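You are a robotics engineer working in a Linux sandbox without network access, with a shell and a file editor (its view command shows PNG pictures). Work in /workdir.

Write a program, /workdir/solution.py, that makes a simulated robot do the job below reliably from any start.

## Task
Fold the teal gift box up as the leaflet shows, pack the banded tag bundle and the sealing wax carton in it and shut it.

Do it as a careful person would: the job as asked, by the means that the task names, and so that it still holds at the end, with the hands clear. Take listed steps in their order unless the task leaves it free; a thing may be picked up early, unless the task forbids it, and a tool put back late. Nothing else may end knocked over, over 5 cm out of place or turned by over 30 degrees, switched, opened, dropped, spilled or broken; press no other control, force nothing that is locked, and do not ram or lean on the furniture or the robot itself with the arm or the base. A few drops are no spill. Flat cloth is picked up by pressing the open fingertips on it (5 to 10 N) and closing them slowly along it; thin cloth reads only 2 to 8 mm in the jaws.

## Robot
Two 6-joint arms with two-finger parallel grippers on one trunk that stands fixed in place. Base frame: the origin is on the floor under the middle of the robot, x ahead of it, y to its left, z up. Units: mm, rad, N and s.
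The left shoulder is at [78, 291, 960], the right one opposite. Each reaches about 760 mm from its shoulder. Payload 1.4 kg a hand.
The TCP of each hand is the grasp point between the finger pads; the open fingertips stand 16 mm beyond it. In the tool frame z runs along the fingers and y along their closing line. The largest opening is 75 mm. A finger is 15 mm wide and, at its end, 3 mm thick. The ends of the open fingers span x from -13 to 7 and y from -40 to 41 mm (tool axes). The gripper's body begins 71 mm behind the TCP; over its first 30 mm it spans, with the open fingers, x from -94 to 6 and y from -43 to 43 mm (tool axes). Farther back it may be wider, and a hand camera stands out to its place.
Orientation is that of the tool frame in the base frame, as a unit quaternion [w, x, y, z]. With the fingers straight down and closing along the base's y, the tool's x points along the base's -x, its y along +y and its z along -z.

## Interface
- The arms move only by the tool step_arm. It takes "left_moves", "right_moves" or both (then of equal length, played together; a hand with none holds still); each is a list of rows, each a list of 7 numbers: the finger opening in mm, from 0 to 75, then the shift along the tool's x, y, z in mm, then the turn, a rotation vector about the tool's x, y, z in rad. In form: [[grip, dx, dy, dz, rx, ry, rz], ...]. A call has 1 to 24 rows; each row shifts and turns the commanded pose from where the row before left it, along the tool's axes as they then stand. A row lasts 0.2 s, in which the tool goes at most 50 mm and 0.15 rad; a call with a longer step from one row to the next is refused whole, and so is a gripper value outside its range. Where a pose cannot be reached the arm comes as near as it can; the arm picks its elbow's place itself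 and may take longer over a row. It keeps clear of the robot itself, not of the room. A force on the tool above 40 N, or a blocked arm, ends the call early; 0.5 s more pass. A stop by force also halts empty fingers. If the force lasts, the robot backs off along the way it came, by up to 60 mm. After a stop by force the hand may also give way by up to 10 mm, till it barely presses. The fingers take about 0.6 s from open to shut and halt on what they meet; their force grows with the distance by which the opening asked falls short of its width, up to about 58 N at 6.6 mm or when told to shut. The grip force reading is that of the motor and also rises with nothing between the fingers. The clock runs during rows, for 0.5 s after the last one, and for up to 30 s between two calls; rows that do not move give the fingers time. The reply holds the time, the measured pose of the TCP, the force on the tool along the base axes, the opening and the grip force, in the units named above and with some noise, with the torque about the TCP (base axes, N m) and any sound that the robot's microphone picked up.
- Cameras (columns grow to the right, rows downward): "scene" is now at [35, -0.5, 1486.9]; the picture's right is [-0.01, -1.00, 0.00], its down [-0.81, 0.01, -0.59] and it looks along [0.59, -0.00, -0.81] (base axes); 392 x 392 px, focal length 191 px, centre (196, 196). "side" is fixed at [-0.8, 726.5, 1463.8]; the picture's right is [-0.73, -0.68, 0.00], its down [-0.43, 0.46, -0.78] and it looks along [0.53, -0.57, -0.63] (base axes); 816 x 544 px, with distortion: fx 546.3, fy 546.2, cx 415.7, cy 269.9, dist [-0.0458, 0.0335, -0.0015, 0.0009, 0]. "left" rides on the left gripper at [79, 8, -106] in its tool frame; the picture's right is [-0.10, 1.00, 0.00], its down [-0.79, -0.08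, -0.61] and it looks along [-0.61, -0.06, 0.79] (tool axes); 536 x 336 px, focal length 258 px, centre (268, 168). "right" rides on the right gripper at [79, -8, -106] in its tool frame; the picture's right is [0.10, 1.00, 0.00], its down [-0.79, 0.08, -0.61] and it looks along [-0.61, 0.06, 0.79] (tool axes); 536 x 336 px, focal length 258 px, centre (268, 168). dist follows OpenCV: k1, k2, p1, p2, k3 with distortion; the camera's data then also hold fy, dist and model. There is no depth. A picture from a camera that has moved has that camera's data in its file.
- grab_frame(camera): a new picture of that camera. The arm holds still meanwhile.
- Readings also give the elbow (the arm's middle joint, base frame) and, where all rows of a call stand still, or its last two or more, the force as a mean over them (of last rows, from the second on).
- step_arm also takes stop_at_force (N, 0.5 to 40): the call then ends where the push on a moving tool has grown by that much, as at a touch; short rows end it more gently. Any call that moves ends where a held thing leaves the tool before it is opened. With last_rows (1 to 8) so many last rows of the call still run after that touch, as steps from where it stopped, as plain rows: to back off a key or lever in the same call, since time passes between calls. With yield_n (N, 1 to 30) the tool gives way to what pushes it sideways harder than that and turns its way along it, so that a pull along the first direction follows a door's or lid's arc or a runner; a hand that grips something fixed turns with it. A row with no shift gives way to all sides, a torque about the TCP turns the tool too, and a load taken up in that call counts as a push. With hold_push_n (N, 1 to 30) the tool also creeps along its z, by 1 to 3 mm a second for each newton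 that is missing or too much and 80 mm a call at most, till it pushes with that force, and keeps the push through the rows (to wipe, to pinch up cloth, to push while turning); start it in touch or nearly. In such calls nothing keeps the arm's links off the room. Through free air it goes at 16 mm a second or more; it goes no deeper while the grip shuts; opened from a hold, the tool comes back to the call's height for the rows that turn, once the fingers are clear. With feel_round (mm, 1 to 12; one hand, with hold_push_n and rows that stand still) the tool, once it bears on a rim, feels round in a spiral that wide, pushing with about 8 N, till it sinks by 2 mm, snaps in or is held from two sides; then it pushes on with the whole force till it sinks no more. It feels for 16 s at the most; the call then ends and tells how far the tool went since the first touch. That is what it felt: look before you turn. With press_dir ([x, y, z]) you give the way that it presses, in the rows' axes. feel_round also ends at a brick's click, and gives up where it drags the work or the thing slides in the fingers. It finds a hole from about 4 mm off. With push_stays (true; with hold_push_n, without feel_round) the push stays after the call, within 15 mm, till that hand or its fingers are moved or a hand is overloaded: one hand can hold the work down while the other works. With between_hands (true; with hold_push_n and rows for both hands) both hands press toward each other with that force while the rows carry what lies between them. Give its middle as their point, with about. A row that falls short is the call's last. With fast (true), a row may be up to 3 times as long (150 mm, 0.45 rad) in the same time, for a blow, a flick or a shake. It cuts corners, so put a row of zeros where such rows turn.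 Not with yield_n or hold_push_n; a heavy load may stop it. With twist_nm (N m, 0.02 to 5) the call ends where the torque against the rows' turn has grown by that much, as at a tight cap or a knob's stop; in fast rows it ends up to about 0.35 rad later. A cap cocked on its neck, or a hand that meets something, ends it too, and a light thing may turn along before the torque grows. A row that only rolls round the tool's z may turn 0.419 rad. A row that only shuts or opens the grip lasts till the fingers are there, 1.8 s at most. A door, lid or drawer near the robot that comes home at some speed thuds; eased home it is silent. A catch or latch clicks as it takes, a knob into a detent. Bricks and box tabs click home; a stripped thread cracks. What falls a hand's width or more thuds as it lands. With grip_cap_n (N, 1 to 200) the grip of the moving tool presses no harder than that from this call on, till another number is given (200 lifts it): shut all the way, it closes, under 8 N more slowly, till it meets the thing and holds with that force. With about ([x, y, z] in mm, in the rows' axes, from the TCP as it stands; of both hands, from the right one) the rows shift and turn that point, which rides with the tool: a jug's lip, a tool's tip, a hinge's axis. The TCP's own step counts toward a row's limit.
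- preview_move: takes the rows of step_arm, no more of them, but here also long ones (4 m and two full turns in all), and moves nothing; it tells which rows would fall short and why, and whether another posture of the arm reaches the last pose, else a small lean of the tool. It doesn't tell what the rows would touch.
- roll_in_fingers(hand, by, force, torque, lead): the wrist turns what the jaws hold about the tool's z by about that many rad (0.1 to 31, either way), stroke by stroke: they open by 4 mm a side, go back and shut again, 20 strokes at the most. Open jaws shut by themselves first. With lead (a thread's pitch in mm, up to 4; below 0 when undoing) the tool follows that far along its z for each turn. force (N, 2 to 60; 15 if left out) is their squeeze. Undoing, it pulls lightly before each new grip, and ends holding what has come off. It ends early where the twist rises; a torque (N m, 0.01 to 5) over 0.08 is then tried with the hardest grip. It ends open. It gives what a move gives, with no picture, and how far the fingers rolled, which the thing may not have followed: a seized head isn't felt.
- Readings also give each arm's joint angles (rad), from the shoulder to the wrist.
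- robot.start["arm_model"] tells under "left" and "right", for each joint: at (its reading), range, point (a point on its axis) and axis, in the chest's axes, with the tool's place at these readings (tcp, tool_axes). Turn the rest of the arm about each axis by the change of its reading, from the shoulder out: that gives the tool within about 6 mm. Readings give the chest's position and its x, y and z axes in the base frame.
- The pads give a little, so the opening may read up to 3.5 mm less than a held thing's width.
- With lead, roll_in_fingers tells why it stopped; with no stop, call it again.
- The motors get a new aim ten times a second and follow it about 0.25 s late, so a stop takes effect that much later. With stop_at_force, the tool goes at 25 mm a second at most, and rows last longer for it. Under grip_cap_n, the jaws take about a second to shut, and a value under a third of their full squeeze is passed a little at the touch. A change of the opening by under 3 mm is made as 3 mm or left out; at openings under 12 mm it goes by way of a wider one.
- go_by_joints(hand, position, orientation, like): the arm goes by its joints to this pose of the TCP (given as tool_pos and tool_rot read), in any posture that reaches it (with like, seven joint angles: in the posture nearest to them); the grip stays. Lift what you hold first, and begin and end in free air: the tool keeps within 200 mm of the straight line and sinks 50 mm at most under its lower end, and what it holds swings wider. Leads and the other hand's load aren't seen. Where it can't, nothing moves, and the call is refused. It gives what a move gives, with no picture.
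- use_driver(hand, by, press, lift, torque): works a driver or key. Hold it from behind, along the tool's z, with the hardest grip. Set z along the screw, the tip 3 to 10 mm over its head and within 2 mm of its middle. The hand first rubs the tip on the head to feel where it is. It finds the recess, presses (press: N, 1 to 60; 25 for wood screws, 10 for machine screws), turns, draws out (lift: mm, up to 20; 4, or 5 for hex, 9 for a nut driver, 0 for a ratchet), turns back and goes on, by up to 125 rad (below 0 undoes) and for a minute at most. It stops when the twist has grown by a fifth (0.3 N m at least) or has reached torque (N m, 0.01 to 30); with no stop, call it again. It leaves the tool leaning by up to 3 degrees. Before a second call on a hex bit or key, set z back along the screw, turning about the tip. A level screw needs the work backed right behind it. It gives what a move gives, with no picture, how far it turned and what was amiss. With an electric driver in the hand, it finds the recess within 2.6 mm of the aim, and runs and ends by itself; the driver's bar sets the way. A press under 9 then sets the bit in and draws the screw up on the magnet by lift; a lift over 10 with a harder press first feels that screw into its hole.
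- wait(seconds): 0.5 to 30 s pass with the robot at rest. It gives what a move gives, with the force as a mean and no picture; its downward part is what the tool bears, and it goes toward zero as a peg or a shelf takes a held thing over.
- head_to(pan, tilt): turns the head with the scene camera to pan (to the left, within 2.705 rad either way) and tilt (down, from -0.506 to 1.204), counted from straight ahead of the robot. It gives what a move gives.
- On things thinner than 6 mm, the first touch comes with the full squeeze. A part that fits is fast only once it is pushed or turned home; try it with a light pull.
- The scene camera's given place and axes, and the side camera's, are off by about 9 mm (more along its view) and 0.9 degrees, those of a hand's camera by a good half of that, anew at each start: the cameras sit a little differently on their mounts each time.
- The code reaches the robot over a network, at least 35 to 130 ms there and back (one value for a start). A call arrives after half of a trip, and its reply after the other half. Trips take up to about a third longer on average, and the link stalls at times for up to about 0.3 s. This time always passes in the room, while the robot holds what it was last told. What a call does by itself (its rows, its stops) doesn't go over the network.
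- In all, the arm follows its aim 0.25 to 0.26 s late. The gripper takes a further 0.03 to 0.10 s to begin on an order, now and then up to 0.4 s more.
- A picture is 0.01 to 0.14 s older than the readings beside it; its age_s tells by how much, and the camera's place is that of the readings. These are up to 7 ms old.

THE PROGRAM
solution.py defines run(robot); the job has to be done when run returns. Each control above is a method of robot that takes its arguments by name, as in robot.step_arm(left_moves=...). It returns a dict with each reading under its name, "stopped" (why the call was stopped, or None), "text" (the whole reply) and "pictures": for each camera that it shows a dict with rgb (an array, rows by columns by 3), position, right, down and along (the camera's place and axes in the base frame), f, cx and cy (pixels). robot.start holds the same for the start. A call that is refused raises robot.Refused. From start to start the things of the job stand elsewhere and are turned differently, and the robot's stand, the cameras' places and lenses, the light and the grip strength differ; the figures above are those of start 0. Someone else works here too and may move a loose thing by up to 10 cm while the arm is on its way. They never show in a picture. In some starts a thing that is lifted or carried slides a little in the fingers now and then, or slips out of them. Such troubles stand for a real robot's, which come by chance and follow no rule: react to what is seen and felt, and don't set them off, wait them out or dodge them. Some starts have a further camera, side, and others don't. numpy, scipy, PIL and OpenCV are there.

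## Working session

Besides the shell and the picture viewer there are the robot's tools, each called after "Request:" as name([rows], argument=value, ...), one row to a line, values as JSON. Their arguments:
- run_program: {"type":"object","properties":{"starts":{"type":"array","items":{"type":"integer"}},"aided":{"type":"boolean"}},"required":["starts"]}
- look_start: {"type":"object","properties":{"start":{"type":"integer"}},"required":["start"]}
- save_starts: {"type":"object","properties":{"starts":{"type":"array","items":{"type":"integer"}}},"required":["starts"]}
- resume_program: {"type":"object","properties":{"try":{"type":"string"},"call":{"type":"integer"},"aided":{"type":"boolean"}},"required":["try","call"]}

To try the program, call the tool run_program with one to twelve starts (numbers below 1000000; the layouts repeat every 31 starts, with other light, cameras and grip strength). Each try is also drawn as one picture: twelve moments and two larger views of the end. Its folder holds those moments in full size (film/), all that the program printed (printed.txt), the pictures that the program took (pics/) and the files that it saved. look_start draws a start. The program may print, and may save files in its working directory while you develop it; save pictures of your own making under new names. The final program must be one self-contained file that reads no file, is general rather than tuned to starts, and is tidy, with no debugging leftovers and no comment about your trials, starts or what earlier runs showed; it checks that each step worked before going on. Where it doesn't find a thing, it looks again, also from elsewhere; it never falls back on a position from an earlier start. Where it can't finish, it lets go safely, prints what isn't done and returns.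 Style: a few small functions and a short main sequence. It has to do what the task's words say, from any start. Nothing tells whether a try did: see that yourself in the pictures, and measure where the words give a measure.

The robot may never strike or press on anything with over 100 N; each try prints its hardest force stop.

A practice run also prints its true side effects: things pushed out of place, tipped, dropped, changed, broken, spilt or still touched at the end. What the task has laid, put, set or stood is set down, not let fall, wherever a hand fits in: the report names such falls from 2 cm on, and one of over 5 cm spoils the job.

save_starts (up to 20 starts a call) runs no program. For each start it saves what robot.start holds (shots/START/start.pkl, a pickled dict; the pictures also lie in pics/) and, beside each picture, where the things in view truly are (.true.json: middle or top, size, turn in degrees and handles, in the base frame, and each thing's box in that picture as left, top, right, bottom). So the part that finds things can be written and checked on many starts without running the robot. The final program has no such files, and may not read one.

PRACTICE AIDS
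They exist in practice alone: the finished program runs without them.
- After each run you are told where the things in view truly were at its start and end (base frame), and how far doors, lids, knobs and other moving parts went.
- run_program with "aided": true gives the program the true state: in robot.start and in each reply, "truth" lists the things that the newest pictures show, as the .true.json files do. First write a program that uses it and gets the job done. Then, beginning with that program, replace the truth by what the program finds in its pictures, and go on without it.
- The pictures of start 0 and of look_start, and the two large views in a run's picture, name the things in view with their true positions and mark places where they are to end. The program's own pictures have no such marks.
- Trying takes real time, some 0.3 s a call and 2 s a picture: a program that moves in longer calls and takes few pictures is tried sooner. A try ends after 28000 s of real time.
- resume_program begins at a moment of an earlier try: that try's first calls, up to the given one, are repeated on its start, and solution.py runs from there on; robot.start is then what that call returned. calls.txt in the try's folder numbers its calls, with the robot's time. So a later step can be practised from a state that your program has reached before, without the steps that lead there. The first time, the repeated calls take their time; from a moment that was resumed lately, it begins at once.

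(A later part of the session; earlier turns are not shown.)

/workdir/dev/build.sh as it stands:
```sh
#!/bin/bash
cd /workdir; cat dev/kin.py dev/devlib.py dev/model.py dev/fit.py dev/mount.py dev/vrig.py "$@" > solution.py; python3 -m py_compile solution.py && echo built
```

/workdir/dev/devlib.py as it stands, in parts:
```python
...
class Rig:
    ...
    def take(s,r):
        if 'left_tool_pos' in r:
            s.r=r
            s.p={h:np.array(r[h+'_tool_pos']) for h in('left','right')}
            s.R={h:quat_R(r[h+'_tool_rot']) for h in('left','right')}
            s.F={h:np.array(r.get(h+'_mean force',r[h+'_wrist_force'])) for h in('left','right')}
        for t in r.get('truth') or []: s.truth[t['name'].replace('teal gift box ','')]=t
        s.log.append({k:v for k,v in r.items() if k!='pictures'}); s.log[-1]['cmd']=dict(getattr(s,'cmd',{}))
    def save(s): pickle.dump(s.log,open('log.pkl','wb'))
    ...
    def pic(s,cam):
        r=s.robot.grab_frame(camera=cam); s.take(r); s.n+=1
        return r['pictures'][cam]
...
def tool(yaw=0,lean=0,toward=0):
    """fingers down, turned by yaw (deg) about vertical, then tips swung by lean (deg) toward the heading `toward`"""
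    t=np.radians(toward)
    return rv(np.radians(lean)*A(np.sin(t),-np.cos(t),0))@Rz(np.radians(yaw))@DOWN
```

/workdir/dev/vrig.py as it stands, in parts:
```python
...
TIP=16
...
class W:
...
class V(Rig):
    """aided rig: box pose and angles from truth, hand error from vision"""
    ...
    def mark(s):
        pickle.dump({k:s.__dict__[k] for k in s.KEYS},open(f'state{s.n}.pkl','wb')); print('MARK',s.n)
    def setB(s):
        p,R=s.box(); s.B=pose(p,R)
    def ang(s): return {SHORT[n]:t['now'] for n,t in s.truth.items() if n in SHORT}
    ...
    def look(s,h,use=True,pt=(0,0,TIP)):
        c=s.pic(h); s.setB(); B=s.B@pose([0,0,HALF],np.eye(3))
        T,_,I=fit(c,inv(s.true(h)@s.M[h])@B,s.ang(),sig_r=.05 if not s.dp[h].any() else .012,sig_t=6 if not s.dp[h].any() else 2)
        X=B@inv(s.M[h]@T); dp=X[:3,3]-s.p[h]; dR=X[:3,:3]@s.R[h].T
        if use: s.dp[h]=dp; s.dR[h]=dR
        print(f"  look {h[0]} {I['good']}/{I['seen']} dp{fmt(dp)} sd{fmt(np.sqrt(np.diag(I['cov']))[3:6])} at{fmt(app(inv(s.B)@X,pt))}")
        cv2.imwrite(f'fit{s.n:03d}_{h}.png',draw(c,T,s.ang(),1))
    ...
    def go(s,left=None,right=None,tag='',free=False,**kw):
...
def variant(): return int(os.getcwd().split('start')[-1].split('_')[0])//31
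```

Request:
run_program(starts=[6,37,68,99], aided=true)

```text
start 6: the program ran to its end; ended at 28 s after 21 calls; force stops 0; side effects: gift box is still touched; picture: runs/011_start6/film.png
truly, at the start (base frame, mm): teal gift box middle [330.0, 215.0, 751.0], turned -9.0 degrees; banded tag bundle middle [405.0, -114.0, 764.0], turned 149.0 degrees; teal gift box inside top [330.0, 217.0, 753.0], turned -9.0 degrees; sealing wax carton middle [348.0, -197.0, 764.0], turned 142.0 degrees; teal gift box back wall middle [347.0, 326.0, 751.0], turned to -0.0 degrees (shut 90.0, open 0.0); teal gift box left side middle [211.0, 234.0, 751.0], turned to -0.0 degrees (shut 90.0, open 0.0); teal gift box left back ear middle [229.0, 344.0, 751.0], turned to 0.0 degrees (shut 90.0, open 0.0); teal gift box front wall middle [312.0, 104.0, 751.0], turned to -0.0 degrees (shut 90.0, open 0.0); teal gift box right side middle [448.0, 197.0, 751.0], turned to 0.0 degrees (shut 90.0, open 0.0); teal gift box right back ear middle [465.0, 307.0, 751.0], turned to 0.0 degrees (shut 90.0, open 0.0); teal gift box left front ear middle [194.0, 123.0, 751.0], turned to -0.0 degrees (shut 90.0, open 0.0); teal gift box wall top middle [307.0, 76.0, 751.0], turned to -0.0 degrees (shut 90.0, open 0.0); teal gift box lid middle [364.0, 432.0, 751.0], turned to 0.0 degrees (shut 90.0, open 0.0); teal gift box inner wall middle [303.0, 48.0, 751.0], turned to -0.0 degrees (shut 90.0, open 0.0); teal gift box right front ear middle [430.0, 86.0, 751.0], turned to -0.0 degrees (shut 90.0, open 0.0); teal gift box left lid wing middle [256.0, 452.0, 751.0], turned to 0.0 degrees (shut 90.0, open 0.0)
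truly, at the end (base frame, mm): teal gift box middle [336.0, 214.0, 751.0], turned -8.0 degrees; banded tag bundle middle [405.0, -114.0, 764.0], turned 149.0 degrees; teal gift box inside top [336.0, 216.0, 753.0], turned -8.0 degrees; sealing wax carton middle [348.0, -197.0, 764.0], turned 142.0 degrees; teal gift box right side middle [454.0, 197.0, 752.0], turned to 0.0 degrees (shut 90.0, open 0.0); teal gift box right front ear middle [438.0, 86.0, 752.0], turned to 0.0 degrees (shut 90.0, open 0.0); teal gift box right back ear middle [470.0, 308.0, 752.0], turned to 0.0 degrees (shut 90.0, open 0.0); teal gift box front wall middle [320.0, 103.0, 752.0], turned to 0.0 degrees (shut 90.0, open 0.0); teal gift box back wall middle [352.0, 325.0, 751.0], turned to 0.0 degrees (shut 90.0, open 0.0); teal gift box wall top middle [315.0, 75.0, 752.0], turned to 0.0 degrees (shut 90.0, open 0.0); teal gift box inner wall middle [311.0, 47.0, 752.0], turned to 0.0 degrees (shut 90.0, open 0.0); teal gift box left side middle [218.0, 232.0, 752.0], turned to 0.0 degrees (shut 90.0, open 0.0); teal gift box right lid wing middle [476.0, 419.0, 752.0], turned to 0.0 degrees (shut 90.0, open 0.0); teal gift box left front ear middle [201.0, 120.0, 752.0], turned to 0.0 degrees (shut 90.0, open 0.0); teal gift box left back ear middle [234.0, 342.0, 752.0], turned to 0.0 degrees (shut 90.0, open 0.0); teal gift box lid middle [368.0, 431.0, 752.0], turned to -0.0 degrees (shut 90.0, open 0.0)
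truly, parts that move: teal gift box back wall turns from 90 (shut) to 0 (open) degrees: -0 at the start, -0 to -0 on the way, 0 at the end; teal gift box left side turns from 90 (shut) to 0 (open) degrees: -0 at the start, -0 to -0 on the way, 0 at the end; teal gift box left back ear turns from 90 (shut) to 0 (open) degrees: 0 at the start, 0 to 0 on the way, 0 at the end; teal gift box front wall turns from 90 (shut) to 0 (open) degrees: -0 at the start, -0 to -0 on the way, 0 at the end; teal gift box right side turns from 90 (shut) to 0 (open) degrees: 0 at the start, 0 to 6.7 on the way, 0 at the end; teal gift box right back ear turns from 90 (shut) to 0 (open) degrees: 0 at the start, 0 to 0 on the way, 0 at the end; teal gift box left front ear turns from 90 (shut) to 0 (open) degrees: -0 at the start, -0 to -0 on the way, 0 at the end; teal gift box wall top turns from 90 (shut) to 0 (open) degrees: -0 at the start, -0 to -0 on the way, 0 at the end
  look l 100/167 dp[1.2 4.4 -1.9] sd[1.4 2.1 3.2] at[115.2 24.4 98.2]
  look l 75/138 dp[1.6 5.2 -2.1] sd[0.4 1.2 1.7] at[114.8 1.2 23.9]
6 7s  l at[111.6 -2.5 -0.7] e[-2.4 -2.5 -1.7] F[-2 1 8] g75 
MARK 6
7 8s  l at[111.7 -2.3 -0.2] e[-1.3 -2.3 -1.2] F[2 -0 5] g66 
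8 10s  l at[76.8 -3.1 0.8] e[-0.4 -3.1 -1.7] F[5 -1 10] g66 
9 16s  l at[76.8 -3.0 0.8] e[-0.4 -3.0 -1.7] F[4 -1 10] g66 
10 17s phi3 l at[76.5 -3.2 1.3] e[-0.7 -3.2 -1.2] F[4 -1 11] g66 rs=7
11 18s phi8 l at[72.1 -3.3 0.9] e[-5.1 -3.3 -1.6] F[3 -2 10] g54 
12 19s phi15 l at[66.6 -3.4 -0.9] e[-10.6 -3.4 -3.4] F[2 -1 10] g39 
13 20s phi25 l at[62.1 -3.9 -4.7] e[-15.1 -3.9 -7.2] F[0 1 8] g23 
14 21s phi35 l at[55.2 -1.9 -12.8] e[-22.0 -1.9 -15.3] F[2 -1 6] g0 
15 22s phi45 l at[56.6 -3.2 -16.9] e[-20.6 -3.2 -19.4] F[3 -1 8] g0 
16 23s phi55 l at[56.6 -1.7 -20.4] e[-20.6 -1.7 -22.9] F[1 -0 5] g0 
19 25s  l at[78.4 -2.9 6.1] e[1.2 -2.9 3.6] F[-1 0 12] g74 

real 130.97258400917053

start 37: the program ran to its end; ended at 29 s after 21 calls; force stops 0; side effects: gift box is still touched; picture: runs/011_start37/film.png
truly, at the start (base frame, mm): teal gift box middle [330.0, 215.0, 751.0], turned -9.0 degrees; banded tag bundle middle [405.0, -115.0, 764.0], turned 149.0 degrees; teal gift box inside top [330.0, 217.0, 753.0], turned -9.0 degrees; sealing wax carton middle [348.0, -197.0, 764.0], turned 142.0 degrees; teal gift box back wall middle [347.0, 326.0, 751.0], turned to -0.0 degrees (shut 90.0, open 0.0); teal gift box left side middle [211.0, 234.0, 751.0], turned to -0.0 degrees (shut 90.0, open 0.0); teal gift box front wall middle [312.0, 104.0, 751.0], turned to -0.0 degrees (shut 90.0, open 0.0); teal gift box right side middle [448.0, 197.0, 751.0], turned to 0.0 degrees (shut 90.0, open 0.0); teal gift box left back ear middle [229.0, 344.0, 751.0], turned to 0.0 degrees (shut 90.0, open 0.0); teal gift box wall top middle [307.0, 76.0, 751.0], turned to -0.0 degrees (shut 90.0, open 0.0); teal gift box right back ear middle [465.0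, 307.0, 751.0], turned to 0.0 degrees (shut 90.0, open 0.0); teal gift box left front ear middle [194.0, 123.0, 751.0], turned to -0.0 degrees (shut 90.0, open 0.0); teal gift box right front ear middle [430.0, 85.0, 751.0], turned to -0.0 degrees (shut 90.0, open 0.0); teal gift box inner wall middle [303.0, 48.0, 751.0], turned to -0.0 degrees (shut 90.0, open 0.0); teal gift box lid middle [364.0, 432.0, 751.0], turned to 0.0 degrees (shut 90.0, open 0.0); teal gift box left lid wing middle [257.0, 452.0, 751.0], turned to 0.0 degrees (shut 90.0, open 0.0)
truly, at the end (base frame, mm): teal gift box middle [333.0, 215.0, 751.0], turned -9.0 degrees; banded tag bundle middle [405.0, -115.0, 764.0], turned 149.0 degrees; teal gift box inside top [333.0, 217.0, 753.0], turned -9.0 degrees; sealing wax carton middle [348.0, -197.0, 764.0], turned 142.0 degrees; teal gift box right side middle [451.0, 197.0, 752.0], turned to 0.0 degrees (shut 90.0, open 0.0); teal gift box right front ear middle [434.0, 86.0, 752.0], turned to 0.0 degrees (shut 90.0, open 0.0); teal gift box right back ear middle [468.0, 308.0, 752.0], turned to 0.0 degrees (shut 90.0, open 0.0); teal gift box front wall middle [316.0, 104.0, 752.0], turned to 0.0 degrees (shut 90.0, open 0.0); teal gift box back wall middle [350.0, 326.0, 751.0], turned to 0.0 degrees (shut 90.0, open 0.0); teal gift box wall top middle [311.0, 76.0, 752.0], turned to -0.0 degrees (shut 90.0, open 0.0); teal gift box inner wall middle [307.0, 48.0, 752.0], turned to -0.0 degrees (shut 90.0, open 0.0); teal gift box left side middle [214.0, 234.0, 752.0], turned to 0.0 degrees (shut 90.0, open 0.0); teal gift box right lid wing middle [474.0, 419.0, 752.0], turned to 0.0 degrees (shut 90.0, open 0.0); teal gift box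 left front ear middle [198.0, 122.0, 752.0], turned to 0.0 degrees (shut 90.0, open 0.0); teal gift box left back ear middle [231.0, 344.0, 752.0], turned to 0.0 degrees (shut 90.0, open 0.0); teal gift box lid middle [366.0, 432.0, 752.0], turned to -0.0 degrees (shut 90.0, open 0.0)
truly, parts that move: teal gift box back wall turns from 90 (shut) to 0 (open) degrees: -0 at the start, -0 to -0 on the way, 0 at the end; teal gift box left side turns from 90 (shut) to 0 (open) degrees: -0 at the start, -0 to -0 on the way, 0 at the end; teal gift box front wall turns from 90 (shut) to 0 (open) degrees: -0 at the start, -0 to -0 on the way, 0 at the end; teal gift box right side turns from 90 (shut) to 0 (open) degrees: 0 at the start, 0 to 6.8 on the way, 0 at the end; teal gift box left back ear turns from 90 (shut) to 0 (open) degrees: 0 at the start, 0 to 0 on the way, 0 at the end; teal gift box wall top turns from 90 (shut) to 0 (open) degrees: -0 at the start, -0 to -0 on the way, -0 at the end; teal gift box right back ear turns from 90 (shut) to 0 (open) degrees: 0 at the start, 0 to 0 on the way, 0 at the end; teal gift box left front ear turns from 90 (shut) to 0 (open) degrees: -0 at the start, -0 to -0 on the way, 0 at the end
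  look l 100/166 dp[1.2 4.3 -1.3] sd[1.5 2.1 3.2] at[115.9 25.0 98.1]
  look l 74/140 dp[1.2 5.1 -2.2] sd[0.4 1.2 1.7] at[112.1 0.0 24.3]
6 7s  l at[112.4 -2.0 -0.7] e[-1.6 -2.0 -1.7] F[-3 1 9] g75 
MARK 6
7 8s  l at[112.8 -1.7 -0.4] e[-0.2 -1.7 -1.4] F[2 -1 7] g66 
8 10s  l at[77.4 -2.3 0.3] e[0.2 -2.3 -2.2] F[5 0 13] g66 
9 16s  l at[78.5 -2.4 0.1] e[1.3 -2.4 -2.4] F[2 -1 14] g61 rs=1
10 17s phi3 l at[78.0 -4.1 0.7] e[0.8 -4.1 -1.8] F[3 -0 12] g61 rs=7
11 18s phi8 l at[73.4 -4.3 -0.1] e[-3.8 -4.3 -2.6] F[2 -0 11] g45 
12 20s phi15 l at[64.2 -3.7 -3.5] e[-13.0 -3.7 -6.0] F[-1 2 11] g17 
13 21s phi25 l at[58.6 -3.5 -9.4] e[-18.6 -3.5 -11.9] F[2 -2 8] g0 
14 22s phi35 l at[59.3 -3.5 -13.8] e[-17.9 -3.5 -16.3] F[4 -1 5] g0 
15 23s phi45 l at[58.3 -4.4 -18.6] e[-18.9 -4.4 -21.1] F[4 -1 7] g0 
16 24s phi55 l at[56.9 -2.4 -22.9] e[-20.3 -2.4 -25.4] F[4 -0 10] g0 
19 26s  l at[79.1 -3.9 4.1] e[1.9 -3.9 1.6] F[0 -0 14] g74 

real 142.24398231506348

start 68: the program ran to its end; ended at 29 s after 21 calls; force stops 0; side effects: gift box is still touched; picture: runs/011_start68/film.png
truly, at the start (base frame, mm): teal gift box middle [330.0, 215.0, 751.0], turned -9.0 degrees; banded tag bundle middle [405.0, -115.0, 764.0], turned 149.0 degrees; teal gift box inside top [330.0, 217.0, 753.0], turned -9.0 degrees; sealing wax carton middle [348.0, -197.0, 764.0], turned 142.0 degrees; teal gift box front wall middle [312.0, 104.0, 751.0], turned to -0.0 degrees (shut 90.0, open 0.0); teal gift box wall top middle [307.0, 76.0, 751.0], turned to -0.0 degrees (shut 90.0, open 0.0); teal gift box left side middle [211.0, 234.0, 751.0], turned to -0.0 degrees (shut 90.0, open 0.0); teal gift box left front ear middle [194.0, 123.0, 751.0], turned to -0.0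 degrees (shut 90.0, open 0.0); teal gift box inner wall middle [303.0, 48.0, 751.0], turned to -0.0 degrees (shut 90.0, open 0.0); teal gift box right side middle [448.0, 197.0, 751.0], turned to 0.0 degrees (shut 90.0, open 0.0); teal gift box right front ear middle [430.0, 85.0, 751.0], turned to -0.0 degrees (shut 90.0, open 0.0); teal gift box back wall middle [347.0, 326.0, 751.0], turned to -0.0 degrees (shut 90.0, open 0.0); teal gift box left back ear middle [229.0, 344.0, 751.0], turned to 0.0 degrees (shut 90.0, open 0.0); teal gift box right back ear middle [465.0, 307.0, 751.0], turned to 0.0 degrees (shut 90.0, open 0.0); small order board middle [376.0, -156.0, 753.0], turned 146.0 degrees; teal gift box lid middle [364.0, 432.0, 751.0], turned to 0.0 degrees (shut 90.0, open 0.0)
truly, at the end (base frame, mm): teal gift box middle [330.0, 215.0, 751.0], turned -9.0 degrees; banded tag bundle middle [405.0, -115.0, 764.0], turned 149.0 degrees; teal gift box inside top [331.0, 217.0, 753.0], turned -9.0 degrees; sealing wax carton middle [348.0, -197.0, 764.0], turned 142.0 degrees; teal gift box right side middle [448.0, 197.0, 756.0], turned to 11.2 degrees (shut 90.0, open 0.0); teal gift box right front ear middle [430.0, 86.0, 756.0], turned to 0.0 degrees (shut 90.0, open 0.0); teal gift box right back ear middle [465.0, 307.0, 756.0], turned to 0.0 degrees (shut 90.0, open 0.0); teal gift box front wall middle [313.0, 104.0, 752.0], turned to 0.0 degrees (shut 90.0, open 0.0); teal gift box back wall middle [348.0, 326.0, 751.0], turned to 0.0 degrees (shut 90.0, open 0.0); teal gift box wall top middle [308.0, 76.0, 752.0], turned to -0.0 degrees (shut 90.0, open 0.0); teal gift box inner wall middle [304.0, 48.0, 752.0], turned to -0.0 degrees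 (shut 90.0, open 0.0); teal gift box left side middle [212.0, 234.0, 752.0], turned to 0.0 degrees (shut 90.0, open 0.0); teal gift box right lid wing middle [473.0, 418.0, 752.0], turned to 0.0 degrees (shut 90.0, open 0.0); teal gift box left front ear middle [195.0, 123.0, 752.0], turned to 0.0 degrees (shut 90.0, open 0.0); teal gift box left back ear middle [230.0, 344.0, 752.0], turned to 0.1 degrees (shut 90.0, open 0.0); teal gift box lid middle [364.0, 432.0, 752.0], turned to -0.0 degrees (shut 90.0, open 0.0)
truly, parts that move: teal gift box front wall turns from 90 (shut) to 0 (open) degrees: -0 at the start, -0 to -0 on the way, 0 at the end; teal gift box wall top turns from 90 (shut) to 0 (open) degrees: -0 at the start, -0 to -0 on the way, -0 at the end; teal gift box left side turns from 90 (shut) to 0 (open) degrees: -0 at the start, -0 to -0 on the way, 0 at the end; teal gift box left front ear turns from 90 (shut) to 0 (open) degrees: -0 at the start, -0 to -0 on the way, 0 at the end; teal gift box inner wall turns from 90 (shut) to 0 (open) degrees: -0 at the start, -0 to -0 on the way, -0 at the end; teal gift box right side turns from 90 (shut) to 0 (open) degrees: 0 at the start, 0 to 22.7 on the way, 11.2 at the end; teal gift box right front ear turns from 90 (shut) to 0 (open) degrees: -0 at the start, -0 to -0 on the way, 0 at the end; teal gift box back wall turns from 90 (shut) to 0 (open) degrees: -0 at the start, -0 to -0 on the way, 0 at the end
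  look l 102/168 dp[1.4 3.3 -1.4] sd[1.4 2.1 3.2] at[113.4 23.3 97.1]
  look l 79/141 dp[2.0 4.5 -2.1] sd[0.4 1.1 1.6] at[115.1 0.1 24.4]
6 7s  l at[111.9 -1.7 -0.8] e[-2.1 -1.7 -1.8] F[1 -0 10] g75 
MARK 6
7 8s  l at[112.2 -1.9 -0.1] e[-0.8 -1.9 -1.1] F[4 -1 7] g66 
8 10s  l at[77.0 -2.1 -0.1] e[-0.2 -2.1 -2.6] F[4 -1 17] g66 rs=1
9 16s  l at[76.7 -2.2 -0.1] e[-0.5 -2.2 -2.6] F[-1 -0 17] g66 rs=1
10 17s phi3 l at[76.3 -3.1 0.2] e[-0.9 -3.1 -2.3] F[4 -1 19] g65 rs=7
11 18s phi8 l at[75.6 -4.2 0.8] e[-1.6 -4.2 -1.7] F[3 -1 17] g65 rs=14
12 19s phi15 l at[74.3 -4.5 1.2] e[-2.9 -4.5 -1.3] F[3 -1 17] g64 rs=23
13 20s phi25 l at[67.8 -4.7 -2.5] e[-9.4 -4.7 -5.0] F[1 1 16] g46 rs=11
14 21s phi35 l at[60.8 -3.7 -8.3] e[-16.4 -3.7 -10.8] F[-0 -2 14] g28 rs=11
15 22s phi45 l at[52.8 -2.8 -18.5] e[-24.4 -2.8 -21.0] F[-1 -1 17] g6 rs=11
16 23s phi55 l at[52.3 -2.6 -24.8] e[-24.9 -2.6 -27.3] F[-0 -1 15] g0 rs=11
19 25s  l at[74.8 -4.8 1.2] e[-2.4 -4.8 -1.3] F[-2 -0 20] g73 rs=11
rs=11
real 132.50734066963196

start 99: the program ran to its end; ended at 24 s after 21 calls; force stops 0; side effects: gift box is still touched; picture: runs/011_start99/film.png
truly, at the start (base frame, mm): teal gift box middle [330.0, 215.0, 751.0], turned -9.0 degrees; banded tag bundle middle [405.0, -114.0, 764.0], turned 149.0 degrees; teal gift box inside top [330.0, 217.0, 753.0], turned -9.0 degrees; sealing wax carton middle [348.0, -197.0, 764.0], turned 142.0 degrees; teal gift box back wall middle [347.0, 326.0, 751.0], turned to -0.0 degrees (shut 90.0, open 0.0); small order board middle [376.0, -156.0, 753.0], turned 146.0 degrees; teal gift box right back ear middle [465.0, 307.0, 751.0], turned to 0.0 degrees (shut 90.0, open 0.0); teal gift box right side middle [448.0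, 197.0, 751.0], turned to 0.0 degrees (shut 90.0, open 0.0); teal gift box left back ear middle [229.0, 344.0, 751.0], turned to 0.0 degrees (shut 90.0, open 0.0); teal gift box left side middle [211.0, 234.0, 751.0], turned to -0.0 degrees (shut 90.0, open 0.0); teal gift box inner wall middle [303.0, 48.0, 751.0], turned to -0.0 degrees (shut 90.0, open 0.0); teal gift box lid middle [364.0, 432.0, 751.0], turned to 0.0 degrees (shut 90.0, open 0.0); teal gift box front wall middle [312.0, 104.0, 751.0], turned to -0.0 degrees (shut 90.0, open 0.0); teal gift box wall top middle [307.0, 76.0, 751.0], turned to -0.0 degrees (shut 90.0, open 0.0); teal gift box right lid wing middle [472.0, 418.0, 751.0], turned to 0.0 degrees (shut 90.0, open 0.0); teal gift box right front ear middle [430.0, 86.0, 751.0], turned to -0.0 degrees (shut 90.0, open 0.0)
truly, at the end (base frame, mm): teal gift box middle [330.0, 215.0, 751.0], turned -9.0 degrees; banded tag bundle middle [405.0, -114.0, 764.0], turned 149.0 degrees; teal gift box inside top [330.0, 217.0, 753.0], turned -9.0 degrees; sealing wax carton middle [348.0, -197.0, 764.0], turned 142.0 degrees; teal gift box right side middle [448.0, 197.0, 752.0], turned to 0.0 degrees (shut 90.0, open 0.0); teal gift box right front ear middle [431.0, 86.0, 752.0], turned to 0.0 degrees (shut 90.0, open 0.0); teal gift box right back ear middle [466.0, 307.0, 752.0], turned to 0.0 degrees (shut 90.0, open 0.0); teal gift box front wall middle [313.0, 105.0, 752.0], turned to 0.0 degrees (shut 90.0, open 0.0); teal gift box back wall middle [348.0, 326.0, 751.0], turned to 0.0 degrees (shut 90.0, open 0.0); teal gift box wall top middle [308.0, 76.0, 752.0], turned to 0.0 degrees (shut 90.0, open 0.0); teal gift box inner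 wall middle [304.0, 48.0, 752.0], turned to -0.0 degrees (shut 90.0, open 0.0); teal gift box left side middle [212.0, 234.0, 752.0], turned to 0.0 degrees (shut 90.0, open 0.0); small order board middle [376.0, -156.0, 753.0], turned 146.0 degrees; teal gift box right lid wing middle [473.0, 418.0, 752.0], turned to 0.0 degrees (shut 90.0, open 0.0); teal gift box left front ear middle [194.0, 123.0, 752.0], turned to 0.0 degrees (shut 90.0, open 0.0); teal gift box left back ear middle [230.0, 345.0, 752.0], turned to 0.0 degrees (shut 90.0, open 0.0)
truly, parts that move: teal gift box back wall turns from 90 (shut) to 0 (open) degrees: -0 at the start, -0 to -0 on the way, 0 at the end; teal gift box right back ear turns from 90 (shut) to 0 (open) degrees: 0 at the start, 0 to 0 on the way, 0 at the end; teal gift box right side turns from 90 (shut) to 0 (open) degrees: 0 at the start, 0 to 6.8 on the way, 0 at the end; teal gift box left back ear turns from 90 (shut) to 0 (open) degrees: 0 at the start, 0 to 0 on the way, 0 at the end; teal gift box left side turns from 90 (shut) to 0 (open) degrees: -0 at the start, -0 to -0 on the way, 0 at the end; teal gift box inner wall turns from 90 (shut) to 0 (open) degrees: -0 at the start, -0 to -0 on the way, -0 at the end; teal gift box lid turns from 90 (shut) to 0 (open) degrees: 0 at the start, 0 to 0 on the way, -0 at the end; teal gift box front wall turns from 90 (shut) to 0 (open) degrees: -0 at the start, -0 to -0 on the way, 0 at the end
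  look l 102/171 dp[1.2 4.6 -1.1] sd[1.5 2.2 3.4] at[115.1 23.4 98.5]
  look l 76/143 dp[1.7 5.4 -1.3] sd[0.5 1.2 1.7] at[113.1 0.4 24.4]
6 7s  l at[114.1 -3.5 -0.1] e[0.1 -3.5 -1.1] F[1 0 10] g75 
MARK 6
7 9s  l at[113.1 -2.9 0.7] e[0.1 -2.9 -0.3] F[3 -1 6] g66 
8 10s  l at[77.7 -3.0 1.0] e[0.5 -3.0 -1.5] F[2 -1 14] g66 
9 12s  l at[78.6 -4.0 1.0] e[1.4 -4.0 -1.5] F[3 -1 14] g62 rs=1
10 13s phi3 l at[77.9 -4.3 1.4] e[0.7 -4.3 -1.1] F[3 -2 15] g62 rs=7
11 14s phi8 l at[77.4 -4.9 1.8] e[0.2 -4.9 -0.7] F[2 -2 15] g60 
12 14s phi15 l at[76.5 -5.3 1.6] e[-0.7 -5.3 -0.9] F[3 -1 14] g60 
13 16s phi25 l at[75.5 -5.1 1.9] e[-1.7 -5.1 -0.6] F[2 -1 14] g60 
14 17s phi35 l at[74.2 -4.8 1.7] e[-3.0 -4.8 -0.8] F[-1 -1 16] g60 
15 18s phi45 l at[72.5 -4.9 0.5] e[-4.7 -4.9 -2.0] F[-5 -2 22] g60 
16 19s phi55 l at[71.4 -5.0 0.3] e[-5.8 -5.0 -2.2] F[-6 -3 20] g59 
19 20s  l at[75.4 -5.5 5.9] e[-1.8 -5.5 3.4] F[-6 -2 22] g74 

real 109.14666318893433
```

```bash
cd /workdir/dev; cat > e8.py <<'E'
def run(robot):
    g=V(robot); t=time.time()
    try: main(g)
    finally: g.save(); print('real',time.time()-t)
def main(g):
    cap,P,top=[(12,20,45),(17,27,45),(12,20,25)][variant()]
    v=0; T=lambda phi: tool(-90,phi,0)
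    g.go(W((115,v+20,100),T(0),75),free=True,tag=None)
    g.look(L)
    g.go(W((114,v,25),T(0),75),free=True,tag=None)
    g.look(L)
    for k in range(3):
        th=np.radians(g.ang()['far']); e=94+51.2*np.cos(th)+1.4*np.sin(th)
        if th>.8: break
        g.setB()
        g.go(W((e-33,v,8),T(-2),75),free=True,tag=None)
        g.go(W((e-33,v,1),T(-2),75,F=(0,0,-7),step=5),tag=None)
        gr=68
        g.go([W((e-34,v,1),T(-2),gr,F=(0,0,-7))]*2,tag=None,grip_cap_n=200)
        inner=(0,-gr/2-3,TIP); u=e-gr-3
        g.go(W((u,v,2.5),T(-2),gr,inner,F=(0,0,-P)),tag=None)
        g.go([W((u,v,2.5),T(-2),0,inner,F=(0,0,-P))],grip_cap_n=cap)
        g.go([W((u,v,2.5),T(top),0,inner,F=(0,0,-P))],tag='lift')
        g.go([W((u,v,2.5),T(top),75,inner,F=(0,0,-P)),W((u,v,6),T(top),75,inner),W((u+3,v,8),T(0),75,inner)],tag='free',grip_cap_n=200)
        top=45
    g.mark(); g.setB()
    way=[W((90,v,8),T(0),60,(0,-30,TIP)),W((90,v,2.5),T(0),60,(0,-30,TIP),F=(0,0,-10))]
    g.go(way,tag=None)
    for gs in([50,44,38],[32,26,20],[14,8,0]):
        g.go([W((91,v,2.5),T(0),x,(0,-x/2,TIP),F=(0,0,-10)) for x in gs],tag='pinch',grip_cap_n=20)
    g.go(W((94,v,4),T(0),0,F=(0,0,-3)))
    for a in(0,15,30,45):
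        g.go(W((94-3*np.sin(np.radians(a)),v,4),T(a),0,F=(0,0,-3)),tag=f'over{a}')
        g.go([W((94-3*np.sin(np.radians(a)),v,4),T(a),0),W((94,v,10),T(a/2),60)]+[W((94,v,10),T(0),60)]*2,tag='free')
        if a<45: g.go([W((94,v,4),T(0),60),W((94,v,4),T(0),0,F=(0,0,-3))],tag=None)
    g.pic(L)
    for t in(3,10): g.take(g.robot.wait(seconds=t)); print(g.ang()['far'])
E
cd ..; dev/build.sh dev/e8.py
```

```text
built
```

Request:
run_program(starts=[6,37,68], aided=true)

```text
start 6: the program ran to its end; ended at 95 s after 44 calls; force stops 2, the hardest at 40 N; side effects: none; picture: runs/012_start6/film.png
truly, at the start (base frame, mm): teal gift box middle [330.0, 215.0, 751.0], turned -9.0 degrees; banded tag bundle middle [405.0, -114.0, 764.0], turned 149.0 degrees; teal gift box inside top [330.0, 217.0, 753.0], turned -9.0 degrees; sealing wax carton middle [348.0, -197.0, 764.0], turned 142.0 degrees; teal gift box back wall middle [347.0, 326.0, 751.0], turned to -0.0 degrees (shut 90.0, open 0.0); teal gift box left side middle [211.0, 234.0, 751.0], turned to -0.0 degrees (shut 90.0, open 0.0); teal gift box left back ear middle [229.0, 344.0, 751.0], turned to 0.0 degrees (shut 90.0, open 0.0); teal gift box front wall middle [312.0, 104.0, 751.0], turned to -0.0 degrees (shut 90.0, open 0.0); teal gift box right side middle [448.0, 197.0, 751.0], turned to 0.0 degrees (shut 90.0, open 0.0); teal gift box right back ear middle [465.0, 307.0, 751.0], turned to 0.0 degrees (shut 90.0, open 0.0); teal gift box left front ear middle [194.0, 123.0, 751.0], turned to -0.0 degrees (shut 90.0, open 0.0); teal gift box wall top middle [307.0, 76.0, 751.0], turned to -0.0 degrees (shut 90.0, open 0.0); teal gift box lid middle [364.0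, 432.0, 751.0], turned to 0.0 degrees (shut 90.0, open 0.0); teal gift box inner wall middle [303.0, 48.0, 751.0], turned to -0.0 degrees (shut 90.0, open 0.0); teal gift box right front ear middle [430.0, 86.0, 751.0], turned to -0.0 degrees (shut 90.0, open 0.0); teal gift box left lid wing middle [256.0, 452.0, 751.0], turned to 0.0 degrees (shut 90.0, open 0.0)
truly, at the end (base frame, mm): teal gift box middle [306.0, 232.0, 752.0], turned -16.0 degrees; banded tag bundle middle [405.0, -114.0, 764.0], turned 149.0 degrees; teal gift box inside top [307.0, 234.0, 753.0], turned -16.0 degrees; sealing wax carton middle [348.0, -197.0, 764.0], turned 142.0 degrees; teal gift box right side middle [412.0, 203.0, 772.0], turned to 52.2 degrees (shut 90.0, open 0.0); teal gift box right front ear middle [381.0, 94.0, 772.0], turned to -0.0 degrees (shut 90.0, open 0.0); teal gift box right back ear middle [442.0, 310.0, 772.0], turned to 0.0 degrees (shut 90.0, open 0.0); teal gift box front wall middle [276.0, 124.0, 752.0], turned to 0.0 degrees (shut 90.0, open 0.0); teal gift box back wall middle [337.0, 340.0, 751.0], turned to -0.0 degrees (shut 90.0, open 0.0); teal gift box wall top middle [268.0, 96.0, 752.0], turned to -0.0 degrees (shut 90.0, open 0.0); teal gift box inner wall middle [260.0, 69.0, 752.0], turned to -0.0 degrees (shut 90.0, open 0.0); teal gift box left side middle [191.0, 265.0, 752.0], turned to 0.9 degrees (shut 90.0, open 0.0); teal gift box right lid wing middle [472.0, 417.0, 752.0], turned to 0.0 degrees (shut 90.0, open 0.0); teal gift box left front ear middle [161.0, 156.0, 752.0], turned to 0.1 degrees (shut 90.0, open 0.0); teal gift box lid middle [366.0, 443.0, 751.0], turned to 0.0 degrees (shut 90.0, open 0.0); teal gift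 box left back ear middle [221.0, 372.0, 752.0], turned to 0.2 degrees (shut 90.0, open 0.0)
truly, parts that move: teal gift box back wall turns from 90 (shut) to 0 (open) degrees: -0 at the start, -0 to 0.1 on the way, -0 at the end; teal gift box left side turns from 90 (shut) to 0 (open) degrees: -0 at the start, -0 to 1.2 on the way, 0.9 at the end; teal gift box left back ear turns from 90 (shut) to 0 (open) degrees: 0 at the start, 0 to 0.3 on the way, 0.2 at the end; teal gift box front wall turns from 90 (shut) to 0 (open) degrees: -0 at the start, -0 to 0.3 on the way, 0 at the end; teal gift box right side turns from 90 (shut) to 0 (open) degrees: 0 at the start, 0 to 91.6 on the way, 52.2 at the end; teal gift box right back ear turns from 90 (shut) to 0 (open) degrees: 0 at the start, 0 to 0 on the way, 0 at the end; teal gift box left front ear turns from 90 (shut) to 0 (open) degrees: -0 at the start, -0 to 0.1 on the way, 0.1 at the end; teal gift box wall top turns from 90 (shut) to 0 (open) degrees: -0 at the start, -0 to -0 on the way, -0 at the end
  look l 100/166 dp[1.1 4.2 -1.8] sd[1.4 2.1 3.2] at[116.5 24.1 98.3]
  look l 75/137 dp[1.5 5.3 -2.3] sd[0.4 1.2 1.7] at[113.1 1.3 23.3]
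9 15s  l at[73.9 -2.2 -0.5] e[-0.3 -2.2 -3.0] F[3 -1 17] g68 rs=1
10 17s lift l at[57.0 -3.0 -8.9] e[-17.2 -3.0 -11.4] F[-3 -2 21] g42 rs=9
11 21s free l at[75.2 1.2 9.7] e[-2.0 1.2 1.7] F[-5 1 2] g75 rs=9
16 31s  l at[73.7 -0.9 -0.4] e[-0.1 -0.9 -2.9] F[0 -0 17] g67 rs=9
17 33s lift l at[64.9 -3.1 -6.2] e[-9.0 -3.1 -8.7] F[-0 -0 17] g51 rs=60
18 37s free l at[76.2 0.9 8.2] e[-0.6 0.9 0.2] F[-5 1 2] g75 rs=30
23 47s  l at[68.0 -3.1 -0.3] e[0.1 -3.1 -2.8] F[1 0 17] g60 rs=33
   STOP stopped in row 7 (left hand): the arm was blocked (hand on something outside); the commanded pose is now the measured one
   SHORT left []
24 50s lift l at[74.9 -4.3 5.5] e[7.0 -4.3 3.0] F[2 1 1] g28 ls=1 rs=84
25 55s free l at[67.0 -1.5 1.9] e[-3.9 -1.5 -6.1] F[-3 0 2] g75 ls=1 rs=43
MARK 25
27 58s pinch l at[89.2 -3.1 0.3] e[-1.8 -3.1 -2.2] F[1 0 10] g42 ls=1 rs=45
28 59s pinch l at[91.0 -3.3 0.2] e[0.0 -3.3 -2.3] F[2 3 12] g27 ls=1 rs=64
29 60s pinch l at[92.6 -3.3 0.3] e[1.6 -3.3 -2.2] F[4 -0 11] g11 ls=1 rs=84
30 62s  l at[91.7 -2.6 0.7] e[-2.3 -2.6 -3.3] F[-2 1 7] g3 ls=1 rs=87
31 63s over0 l at[91.7 -2.6 0.7] e[-2.3 -2.6 -3.3] F[-2 1 7] g3 ls=1 rs=87
32 64s free l at[89.0 -2.3 2.0] e[-5.0 -2.3 -8.0] F[-1 0 -1] g60 ls=1 rs=47
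34 67s over15 l at[77.6 -1.6 4.7] e[-15.6 -1.6 0.7] F[-1 0 11] g23 ls=1 rs=91
35 69s free l at[85.9 -1.8 1.3] e[-8.1 -1.8 -8.7] F[-3 1 1] g60 ls=1 rs=49
   STOP stopped in row 5 (left hand): the force on the tool passed its limit at 40 N (the readings are from after the stop); the commanded pose is now the measured one
   SHORT left []
37 73s over30 l at[87.2 -1.4 13.4] e[-5.3 -1.4 9.4] F[0 -1 2] g22 ls=1 rs=91
38 75s free l at[93.4 -1.1 7.1] e[-0.6 -1.1 -2.9] F[-4 0 1] g60 ls=1 rs=51
   STOP stopped in row 7 (left hand): the force on the tool passed its limit at 40 N (the readings are from after the stop); the commanded pose is now the measured one
   SHORT left []
40 78s over45 l at[94.7 -0.3 14.5] e[2.8 -0.3 10.5] F[-1 -1 4] g26 ls=1 rs=92
41 81s free l at[95.1 -2.1 11.7] e[1.1 -2.1 1.7] F[-4 -1 0] g60 ls=1 rs=52
52.2
52.2
real 387.9311890602112

start 37: the program ran to its end; ended at 78 s after 37 calls; force stops 0; side effects: none; picture: runs/012_start37/film.png
truly, at the start (base frame, mm): teal gift box middle [330.0, 215.0, 751.0], turned -9.0 degrees; banded tag bundle middle [405.0, -115.0, 764.0], turned 149.0 degrees; teal gift box inside top [330.0, 217.0, 753.0], turned -9.0 degrees; sealing wax carton middle [348.0, -197.0, 764.0], turned 142.0 degrees; teal gift box back wall middle [347.0, 326.0, 751.0], turned to -0.0 degrees (shut 90.0, open 0.0); teal gift box left side middle [211.0, 234.0, 751.0], turned to -0.0 degrees (shut 90.0, open 0.0); teal gift box front wall middle [312.0, 104.0, 751.0], turned to -0.0 degrees (shut 90.0, open 0.0); teal gift box right side middle [448.0, 197.0, 751.0], turned to 0.0 degrees (shut 90.0, open 0.0); teal gift box left back ear middle [229.0, 344.0, 751.0], turned to 0.0 degrees (shut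 90.0, open 0.0); teal gift box wall top middle [307.0, 76.0, 751.0], turned to -0.0 degrees (shut 90.0, open 0.0); teal gift box right back ear middle [465.0, 307.0, 751.0], turned to 0.0 degrees (shut 90.0, open 0.0); teal gift box left front ear middle [194.0, 123.0, 751.0], turned to -0.0 degrees (shut 90.0, open 0.0); teal gift box right front ear middle [430.0, 85.0, 751.0], turned to -0.0 degrees (shut 90.0, open 0.0); teal gift box inner wall middle [303.0, 48.0, 751.0], turned to -0.0 degrees (shut 90.0, open 0.0); teal gift box lid middle [364.0, 432.0, 751.0], turned to 0.0 degrees (shut 90.0, open 0.0); teal gift box left lid wing middle [257.0, 452.0, 751.0], turned to 0.0 degrees (shut 90.0, open 0.0)
truly, at the end (base frame, mm): teal gift box middle [328.0, 226.0, 751.0], turned -12.0 degrees; banded tag bundle middle [405.0, -115.0, 764.0], turned 149.0 degrees; teal gift box inside top [328.0, 228.0, 753.0], turned -12.0 degrees; sealing wax carton middle [348.0, -197.0, 764.0], turned 142.0 degrees; teal gift box right side middle [431.0, 203.0, 774.0], turned to 62.7 degrees (shut 90.0, open 0.0); teal gift box right front ear middle [407.0, 93.0, 774.0], turned to 0.0 degrees (shut 90.0, open 0.0); teal gift box right back ear middle [455.0, 312.0, 774.0], turned to 0.0 degrees (shut 90.0, open 0.0); teal gift box front wall middle [303.0, 116.0, 752.0], turned to 0.0 degrees (shut 90.0, open 0.0); teal gift box back wall middle [352.0, 336.0, 751.0], turned to -0.0 degrees (shut 90.0, open 0.0); teal gift box wall top middle [297.0, 88.0, 752.0], turned to -0.0 degrees (shut 90.0, open 0.0); teal gift box inner wall middle [291.0, 61.0, 752.0], turned to 0.0 degrees (shut 90.0, open 0.0); teal gift box left side middle [211.0, 252.0, 752.0], turned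 to 0.0 degrees (shut 90.0, open 0.0); teal gift box right lid wing middle [483.0, 420.0, 752.0], turned to 0.0 degrees (shut 90.0, open 0.0); teal gift box lid middle [375.0, 440.0, 751.0], turned to 0.0 degrees (shut 90.0, open 0.0); teal gift box left front ear middle [187.0, 142.0, 752.0], turned to 0.5 degrees (shut 90.0, open 0.0); teal gift box left back ear middle [235.0, 361.0, 752.0], turned to 0.3 degrees (shut 90.0, open 0.0)
truly, parts that move: teal gift box back wall turns from 90 (shut) to 0 (open) degrees: -0 at the start, -0.2 to 0.1 on the way, -0 at the end; teal gift box left side turns from 90 (shut) to 0 (open) degrees: -0 at the start, -0 to -0 on the way, 0 at the end; teal gift box front wall turns from 90 (shut) to 0 (open) degrees: -0 at the start, -0 to 0.2 on the way, 0 at the end; teal gift box right side turns from 90 (shut) to 0 (open) degrees: 0 at the start, 0 to 124.9 on the way, 62.7 at the end; teal gift box left back ear turns from 90 (shut) to 0 (open) degrees: 0 at the start, 0 to 0.3 on the way, 0.3 at the end; teal gift box wall top turns from 90 (shut) to 0 (open) degrees: -0 at the start, -0 to -0 on the way, -0 at the end; teal gift box right back ear turns from 90 (shut) to 0 (open) degrees: 0 at the start, 0 to 0 on the way, 0 at the end; teal gift box left front ear turns from 90 (shut) to 0 (open) degrees: -0 at the start, -0 to 0.6 on the way, 0.5 at the end
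  look l 100/167 dp[1.6 4.8 -1.2] sd[1.3 2.1 2.9] at[118.6 24.8 98.7]
  look l 76/142 dp[1.3 5.4 -2.0] sd[0.4 1.2 1.7] at[110.2 0.8 23.4]
9 15s  l at[73.2 -2.5 -1.2] e[-1.0 -2.5 -3.7] F[2 -1 24] g68 
10 17s lift l at[60.0 -4.6 -8.7] e[-14.2 -4.6 -11.2] F[0 -1 25] g56 rs=57 lfe=1
11 22s free l at[75.0 -0.6 10.1] e[-2.2 -0.6 2.1] F[-6 2 1] g75 rs=26 lfe=1
16 32s  l at[67.8 -2.9 -1.2] e[-2.0 -2.9 -3.7] F[2 -1 24] g68 rs=26 lfe=1
17 35s lift l at[38.8 -3.3 -18.7] e[-31.0 -3.3 -21.2] F[-6 -1 29] g22 rs=125 lfe=1
18 39s free l at[73.5 0.5 9.5] e[0.7 0.5 1.5] F[-4 -0 1] g75 rs=62 lfe=1
MARK 18
20 43s pinch l at[92.8 -2.8 1.7] e[1.8 -2.8 -0.8] F[4 -1 6] g38 rs=62 lfe=1
21 44s pinch l at[95.5 -2.9 1.7] e[4.5 -2.9 -0.8] F[7 0 7] g20 rs=69 lfe=1
22 45s pinch l at[96.8 -2.8 1.3] e[5.8 -2.8 -1.2] F[2 1 8] g2 rs=91 lfe=1
23 46s  l at[94.7 -1.1 2.5] e[0.7 -1.1 -1.5] F[1 -0 2] g2 rs=89 lfe=1
24 47s over0 l at[94.4 -1.2 2.3] e[0.4 -1.2 -1.7] F[-0 0 2] g2 rs=89 lfe=1
25 48s free l at[96.3 -1.2 10.9] e[2.3 -1.2 0.9] F[1 -0 -3] g60 rs=62 lfe=1
27 52s over15 l at[89.1 -0.5 6.8] e[-4.1 -0.5 2.8] F[1 -1 3] g19 rs=84 lfe=1
28 53s free l at[94.9 1.0 12.7] e[0.9 1.0 2.7] F[-4 0 1] g60 rs=62 lfe=1
30 56s over30 l at[89.6 -0.7 11.3] e[-2.9 -0.7 7.3] F[-2 0 8] g20 rs=96
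31 59s free l at[94.6 0.5 11.1] e[0.6 0.5 1.1] F[-5 0 1] g60 rs=62
33 62s over45 l at[98.9 -0.5 14.9] e[7.0 -0.5 10.9] F[-1 -1 9] g19 rs=115
34 64s free l at[94.6 0.7 12.2] e[0.6 0.7 2.2] F[-3 -1 1] g60 rs=63
62.7
62.7
real 314.6041967868805

start 68: the program ran to its end; ended at 92 s after 44 calls; force stops 0; side effects: none; picture: runs/012_start68/film.png
truly, at the start (base frame, mm): teal gift box middle [330.0, 215.0, 751.0], turned -9.0 degrees; banded tag bundle middle [405.0, -115.0, 764.0], turned 149.0 degrees; teal gift box inside top [330.0, 217.0, 753.0], turned -9.0 degrees; sealing wax carton middle [348.0, -197.0, 764.0], turned 142.0 degrees; teal gift box front wall middle [312.0, 104.0, 751.0], turned to -0.0 degrees (shut 90.0, open 0.0); teal gift box wall top middle [307.0, 76.0, 751.0], turned to -0.0 degrees (shut 90.0, open 0.0); teal gift box left side middle [211.0, 234.0, 751.0], turned to -0.0 degrees (shut 90.0, open 0.0); teal gift box left front ear middle [194.0, 123.0, 751.0], turned to -0.0 degrees (shut 90.0, open 0.0); teal gift box inner wall middle [303.0, 48.0, 751.0], turned to -0.0 degrees (shut 90.0, open 0.0); teal gift box right side middle [448.0, 197.0, 751.0], turned to 0.0 degrees (shut 90.0, open 0.0); teal gift box right front ear middle [430.0, 85.0, 751.0], turned to -0.0 degrees (shut 90.0, open 0.0); teal gift box back wall middle [347.0, 326.0, 751.0], turned to -0.0 degrees (shut 90.0, open 0.0); teal gift box left back ear middle [229.0, 344.0, 751.0], turned to 0.0 degrees (shut 90.0, open 0.0); teal gift box right back ear middle [465.0, 307.0, 751.0], turned to 0.0 degrees (shut 90.0, open 0.0); small order board middle [376.0, -156.0, 753.0], turned 146.0 degrees; teal gift box lid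 middle [364.0, 432.0, 751.0], turned to 0.0 degrees (shut 90.0, open 0.0)
truly, at the end (base frame, mm): teal gift box middle [312.0, 227.0, 752.0], turned -14.0 degrees; banded tag bundle middle [405.0, -115.0, 764.0], turned 149.0 degrees; teal gift box inside top [313.0, 229.0, 753.0], turned -14.0 degrees; sealing wax carton middle [348.0, -197.0, 764.0], turned 142.0 degrees; teal gift box right side middle [413.0, 202.0, 775.0], turned to 67.5 degrees (shut 90.0, open 0.0); teal gift box right front ear middle [386.0, 93.0, 775.0], turned to -0.0 degrees (shut 90.0, open 0.0); teal gift box right back ear middle [440.0, 310.0, 775.0], turned to 0.0 degrees (shut 90.0, open 0.0); teal gift box front wall middle [285.0, 118.0, 752.0], turned to 0.0 degrees (shut 90.0, open 0.0); teal gift box back wall middle [340.0, 336.0, 752.0], turned to 0.0 degrees (shut 90.0, open 0.0); teal gift box wall top middle [278.0, 90.0, 752.0], turned to -0.0 degrees (shut 90.0, open 0.0); teal gift box inner wall middle [271.0, 63.0, 752.0], turned to -0.0 degrees (shut 90.0, open 0.0); teal gift box left side middle [196.0, 256.0, 752.0], turned to 0.1 degrees (shut 90.0, open 0.0); teal gift box right lid wing middle [473.0, 416.0, 752.0], turned to 0.0 degrees (shut 90.0, open 0.0); teal gift box lid middle [366.0, 440.0, 752.0], turned to -0.0 degrees (shut 90.0, open 0.0); teal gift box left front ear middle [169.0, 147.0, 752.0], turned to 0.1 degrees (shut 90.0, open 0.0); teal gift box left back ear middle [224.0, 365.0, 752.0], turned to 0.1 degrees (shut 90.0, open 0.0)
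truly, parts that move: teal gift box front wall turns from 90 (shut) to 0 (open) degrees: -0 at the start, -0 to 0.2 on the way, 0 at the end; teal gift box wall top turns from 90 (shut) to 0 (open) degrees: -0 at the start, -0 to -0 on the way, -0 at the end; teal gift box left side turns from 90 (shut) to 0 (open) degrees: -0 at the start, -0 to 0.1 on the way, 0.1 at the end; teal gift box left front ear turns from 90 (shut) to 0 (open) degrees: -0 at the start, -0 to 0.2 on the way, 0.1 at the end; teal gift box inner wall turns from 90 (shut) to 0 (open) degrees: -0 at the start, -0 to -0 on the way, -0 at the end; teal gift box right side turns from 90 (shut) to 0 (open) degrees: 0 at the start, 0 to 126.5 on the way, 67.5 at the end; teal gift box right front ear turns from 90 (shut) to 0 (open) degrees: -0 at the start, -0 to -0 on the way, -0 at the end; teal gift box back wall turns from 90 (shut) to 0 (open) degrees: -0 at the start, -0.3 to 0.1 on the way, 0 at the end
  look l 102/168 dp[1.4 3.3 -1.4] sd[1.4 2.1 3.2] at[113.4 23.3 97.1]
  look l 80/142 dp[1.9 4.7 -2.0] sd[0.4 1.1 1.6] at[115.3 0.8 23.6]
9 15s  l at[73.0 -3.1 0.0] e[-1.2 -3.1 -2.5] F[2 -0 17] g68 
10 17s lift l at[61.9 -4.0 -2.3] e[-12.3 -4.0 -4.8] F[-0 -2 19] g50 rs=7
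11 20s free l at[77.5 0.6 10.7] e[0.3 0.6 2.7] F[-6 1 1] g75 rs=7
16 30s  l at[73.2 -1.7 -0.1] e[-0.7 -1.7 -2.6] F[2 -1 18] g68 rs=8
17 32s lift l at[63.9 -2.9 -4.7] e[-10.1 -2.9 -7.2] F[-2 -0 22] g54 rs=65
18 36s free l at[76.7 -0.4 9.2] e[-0.3 -0.4 1.2] F[-5 1 1] g75 rs=30
23 46s  l at[69.8 -6.3 0.5] e[1.8 -6.3 -2.0] F[0 -0 17] g35 rs=48
24 48s lift l at[49.3 -7.7 -18.3] e[-18.7 -7.7 -20.8] F[3 0 15] g10 rs=119
25 52s free l at[73.7 -0.9 10.1] e[2.7 -0.9 2.1] F[-7 1 1] g75 rs=60
MARK 25
27 55s pinch l at[94.8 -5.2 1.6] e[3.8 -5.2 -0.9] F[-1 1 8] g45 rs=60
28 56s pinch l at[97.0 -5.6 1.7] e[6.0 -5.6 -0.8] F[-0 0 6] g26 rs=64
29 57s pinch l at[99.0 -5.6 1.8] e[8.0 -5.6 -0.7] F[1 1 6] g7 rs=84
30 58s  l at[93.7 -3.2 2.5] e[-0.3 -3.2 -1.5] F[-3 1 2] g2 rs=90
31 59s over0 l at[93.7 -3.3 2.4] e[-0.3 -3.3 -1.6] F[-3 1 1] g2 rs=90
32 60s free l at[97.1 -2.2 11.5] e[3.1 -2.2 1.5] F[1 -0 -2] g60 rs=60
34 63s over15 l at[86.8 -1.1 7.6] e[-6.4 -1.1 3.6] F[-1 -1 8] g29 rs=88
35 65s free l at[97.5 -0.1 12.0] e[3.5 -0.1 2.0] F[-2 -0 1] g60 rs=60
37 69s over30 l at[89.8 -2.0 6.8] e[-2.7 -2.0 2.8] F[-4 -1 6] g2 rs=119
38 71s free l at[96.9 -0.1 12.0] e[2.9 -0.1 2.0] F[-4 -0 0] g60 rs=62
40 75s over45 l at[95.9 -1.4 10.8] e[4.0 -1.4 6.8] F[-1 -1 9] g9 rs=126
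41 78s free l at[96.0 0.1 12.1] e[2.0 0.1 2.1] F[-4 0 1] g60 rs=68
67.5
67.5
real 375.89291644096375
```

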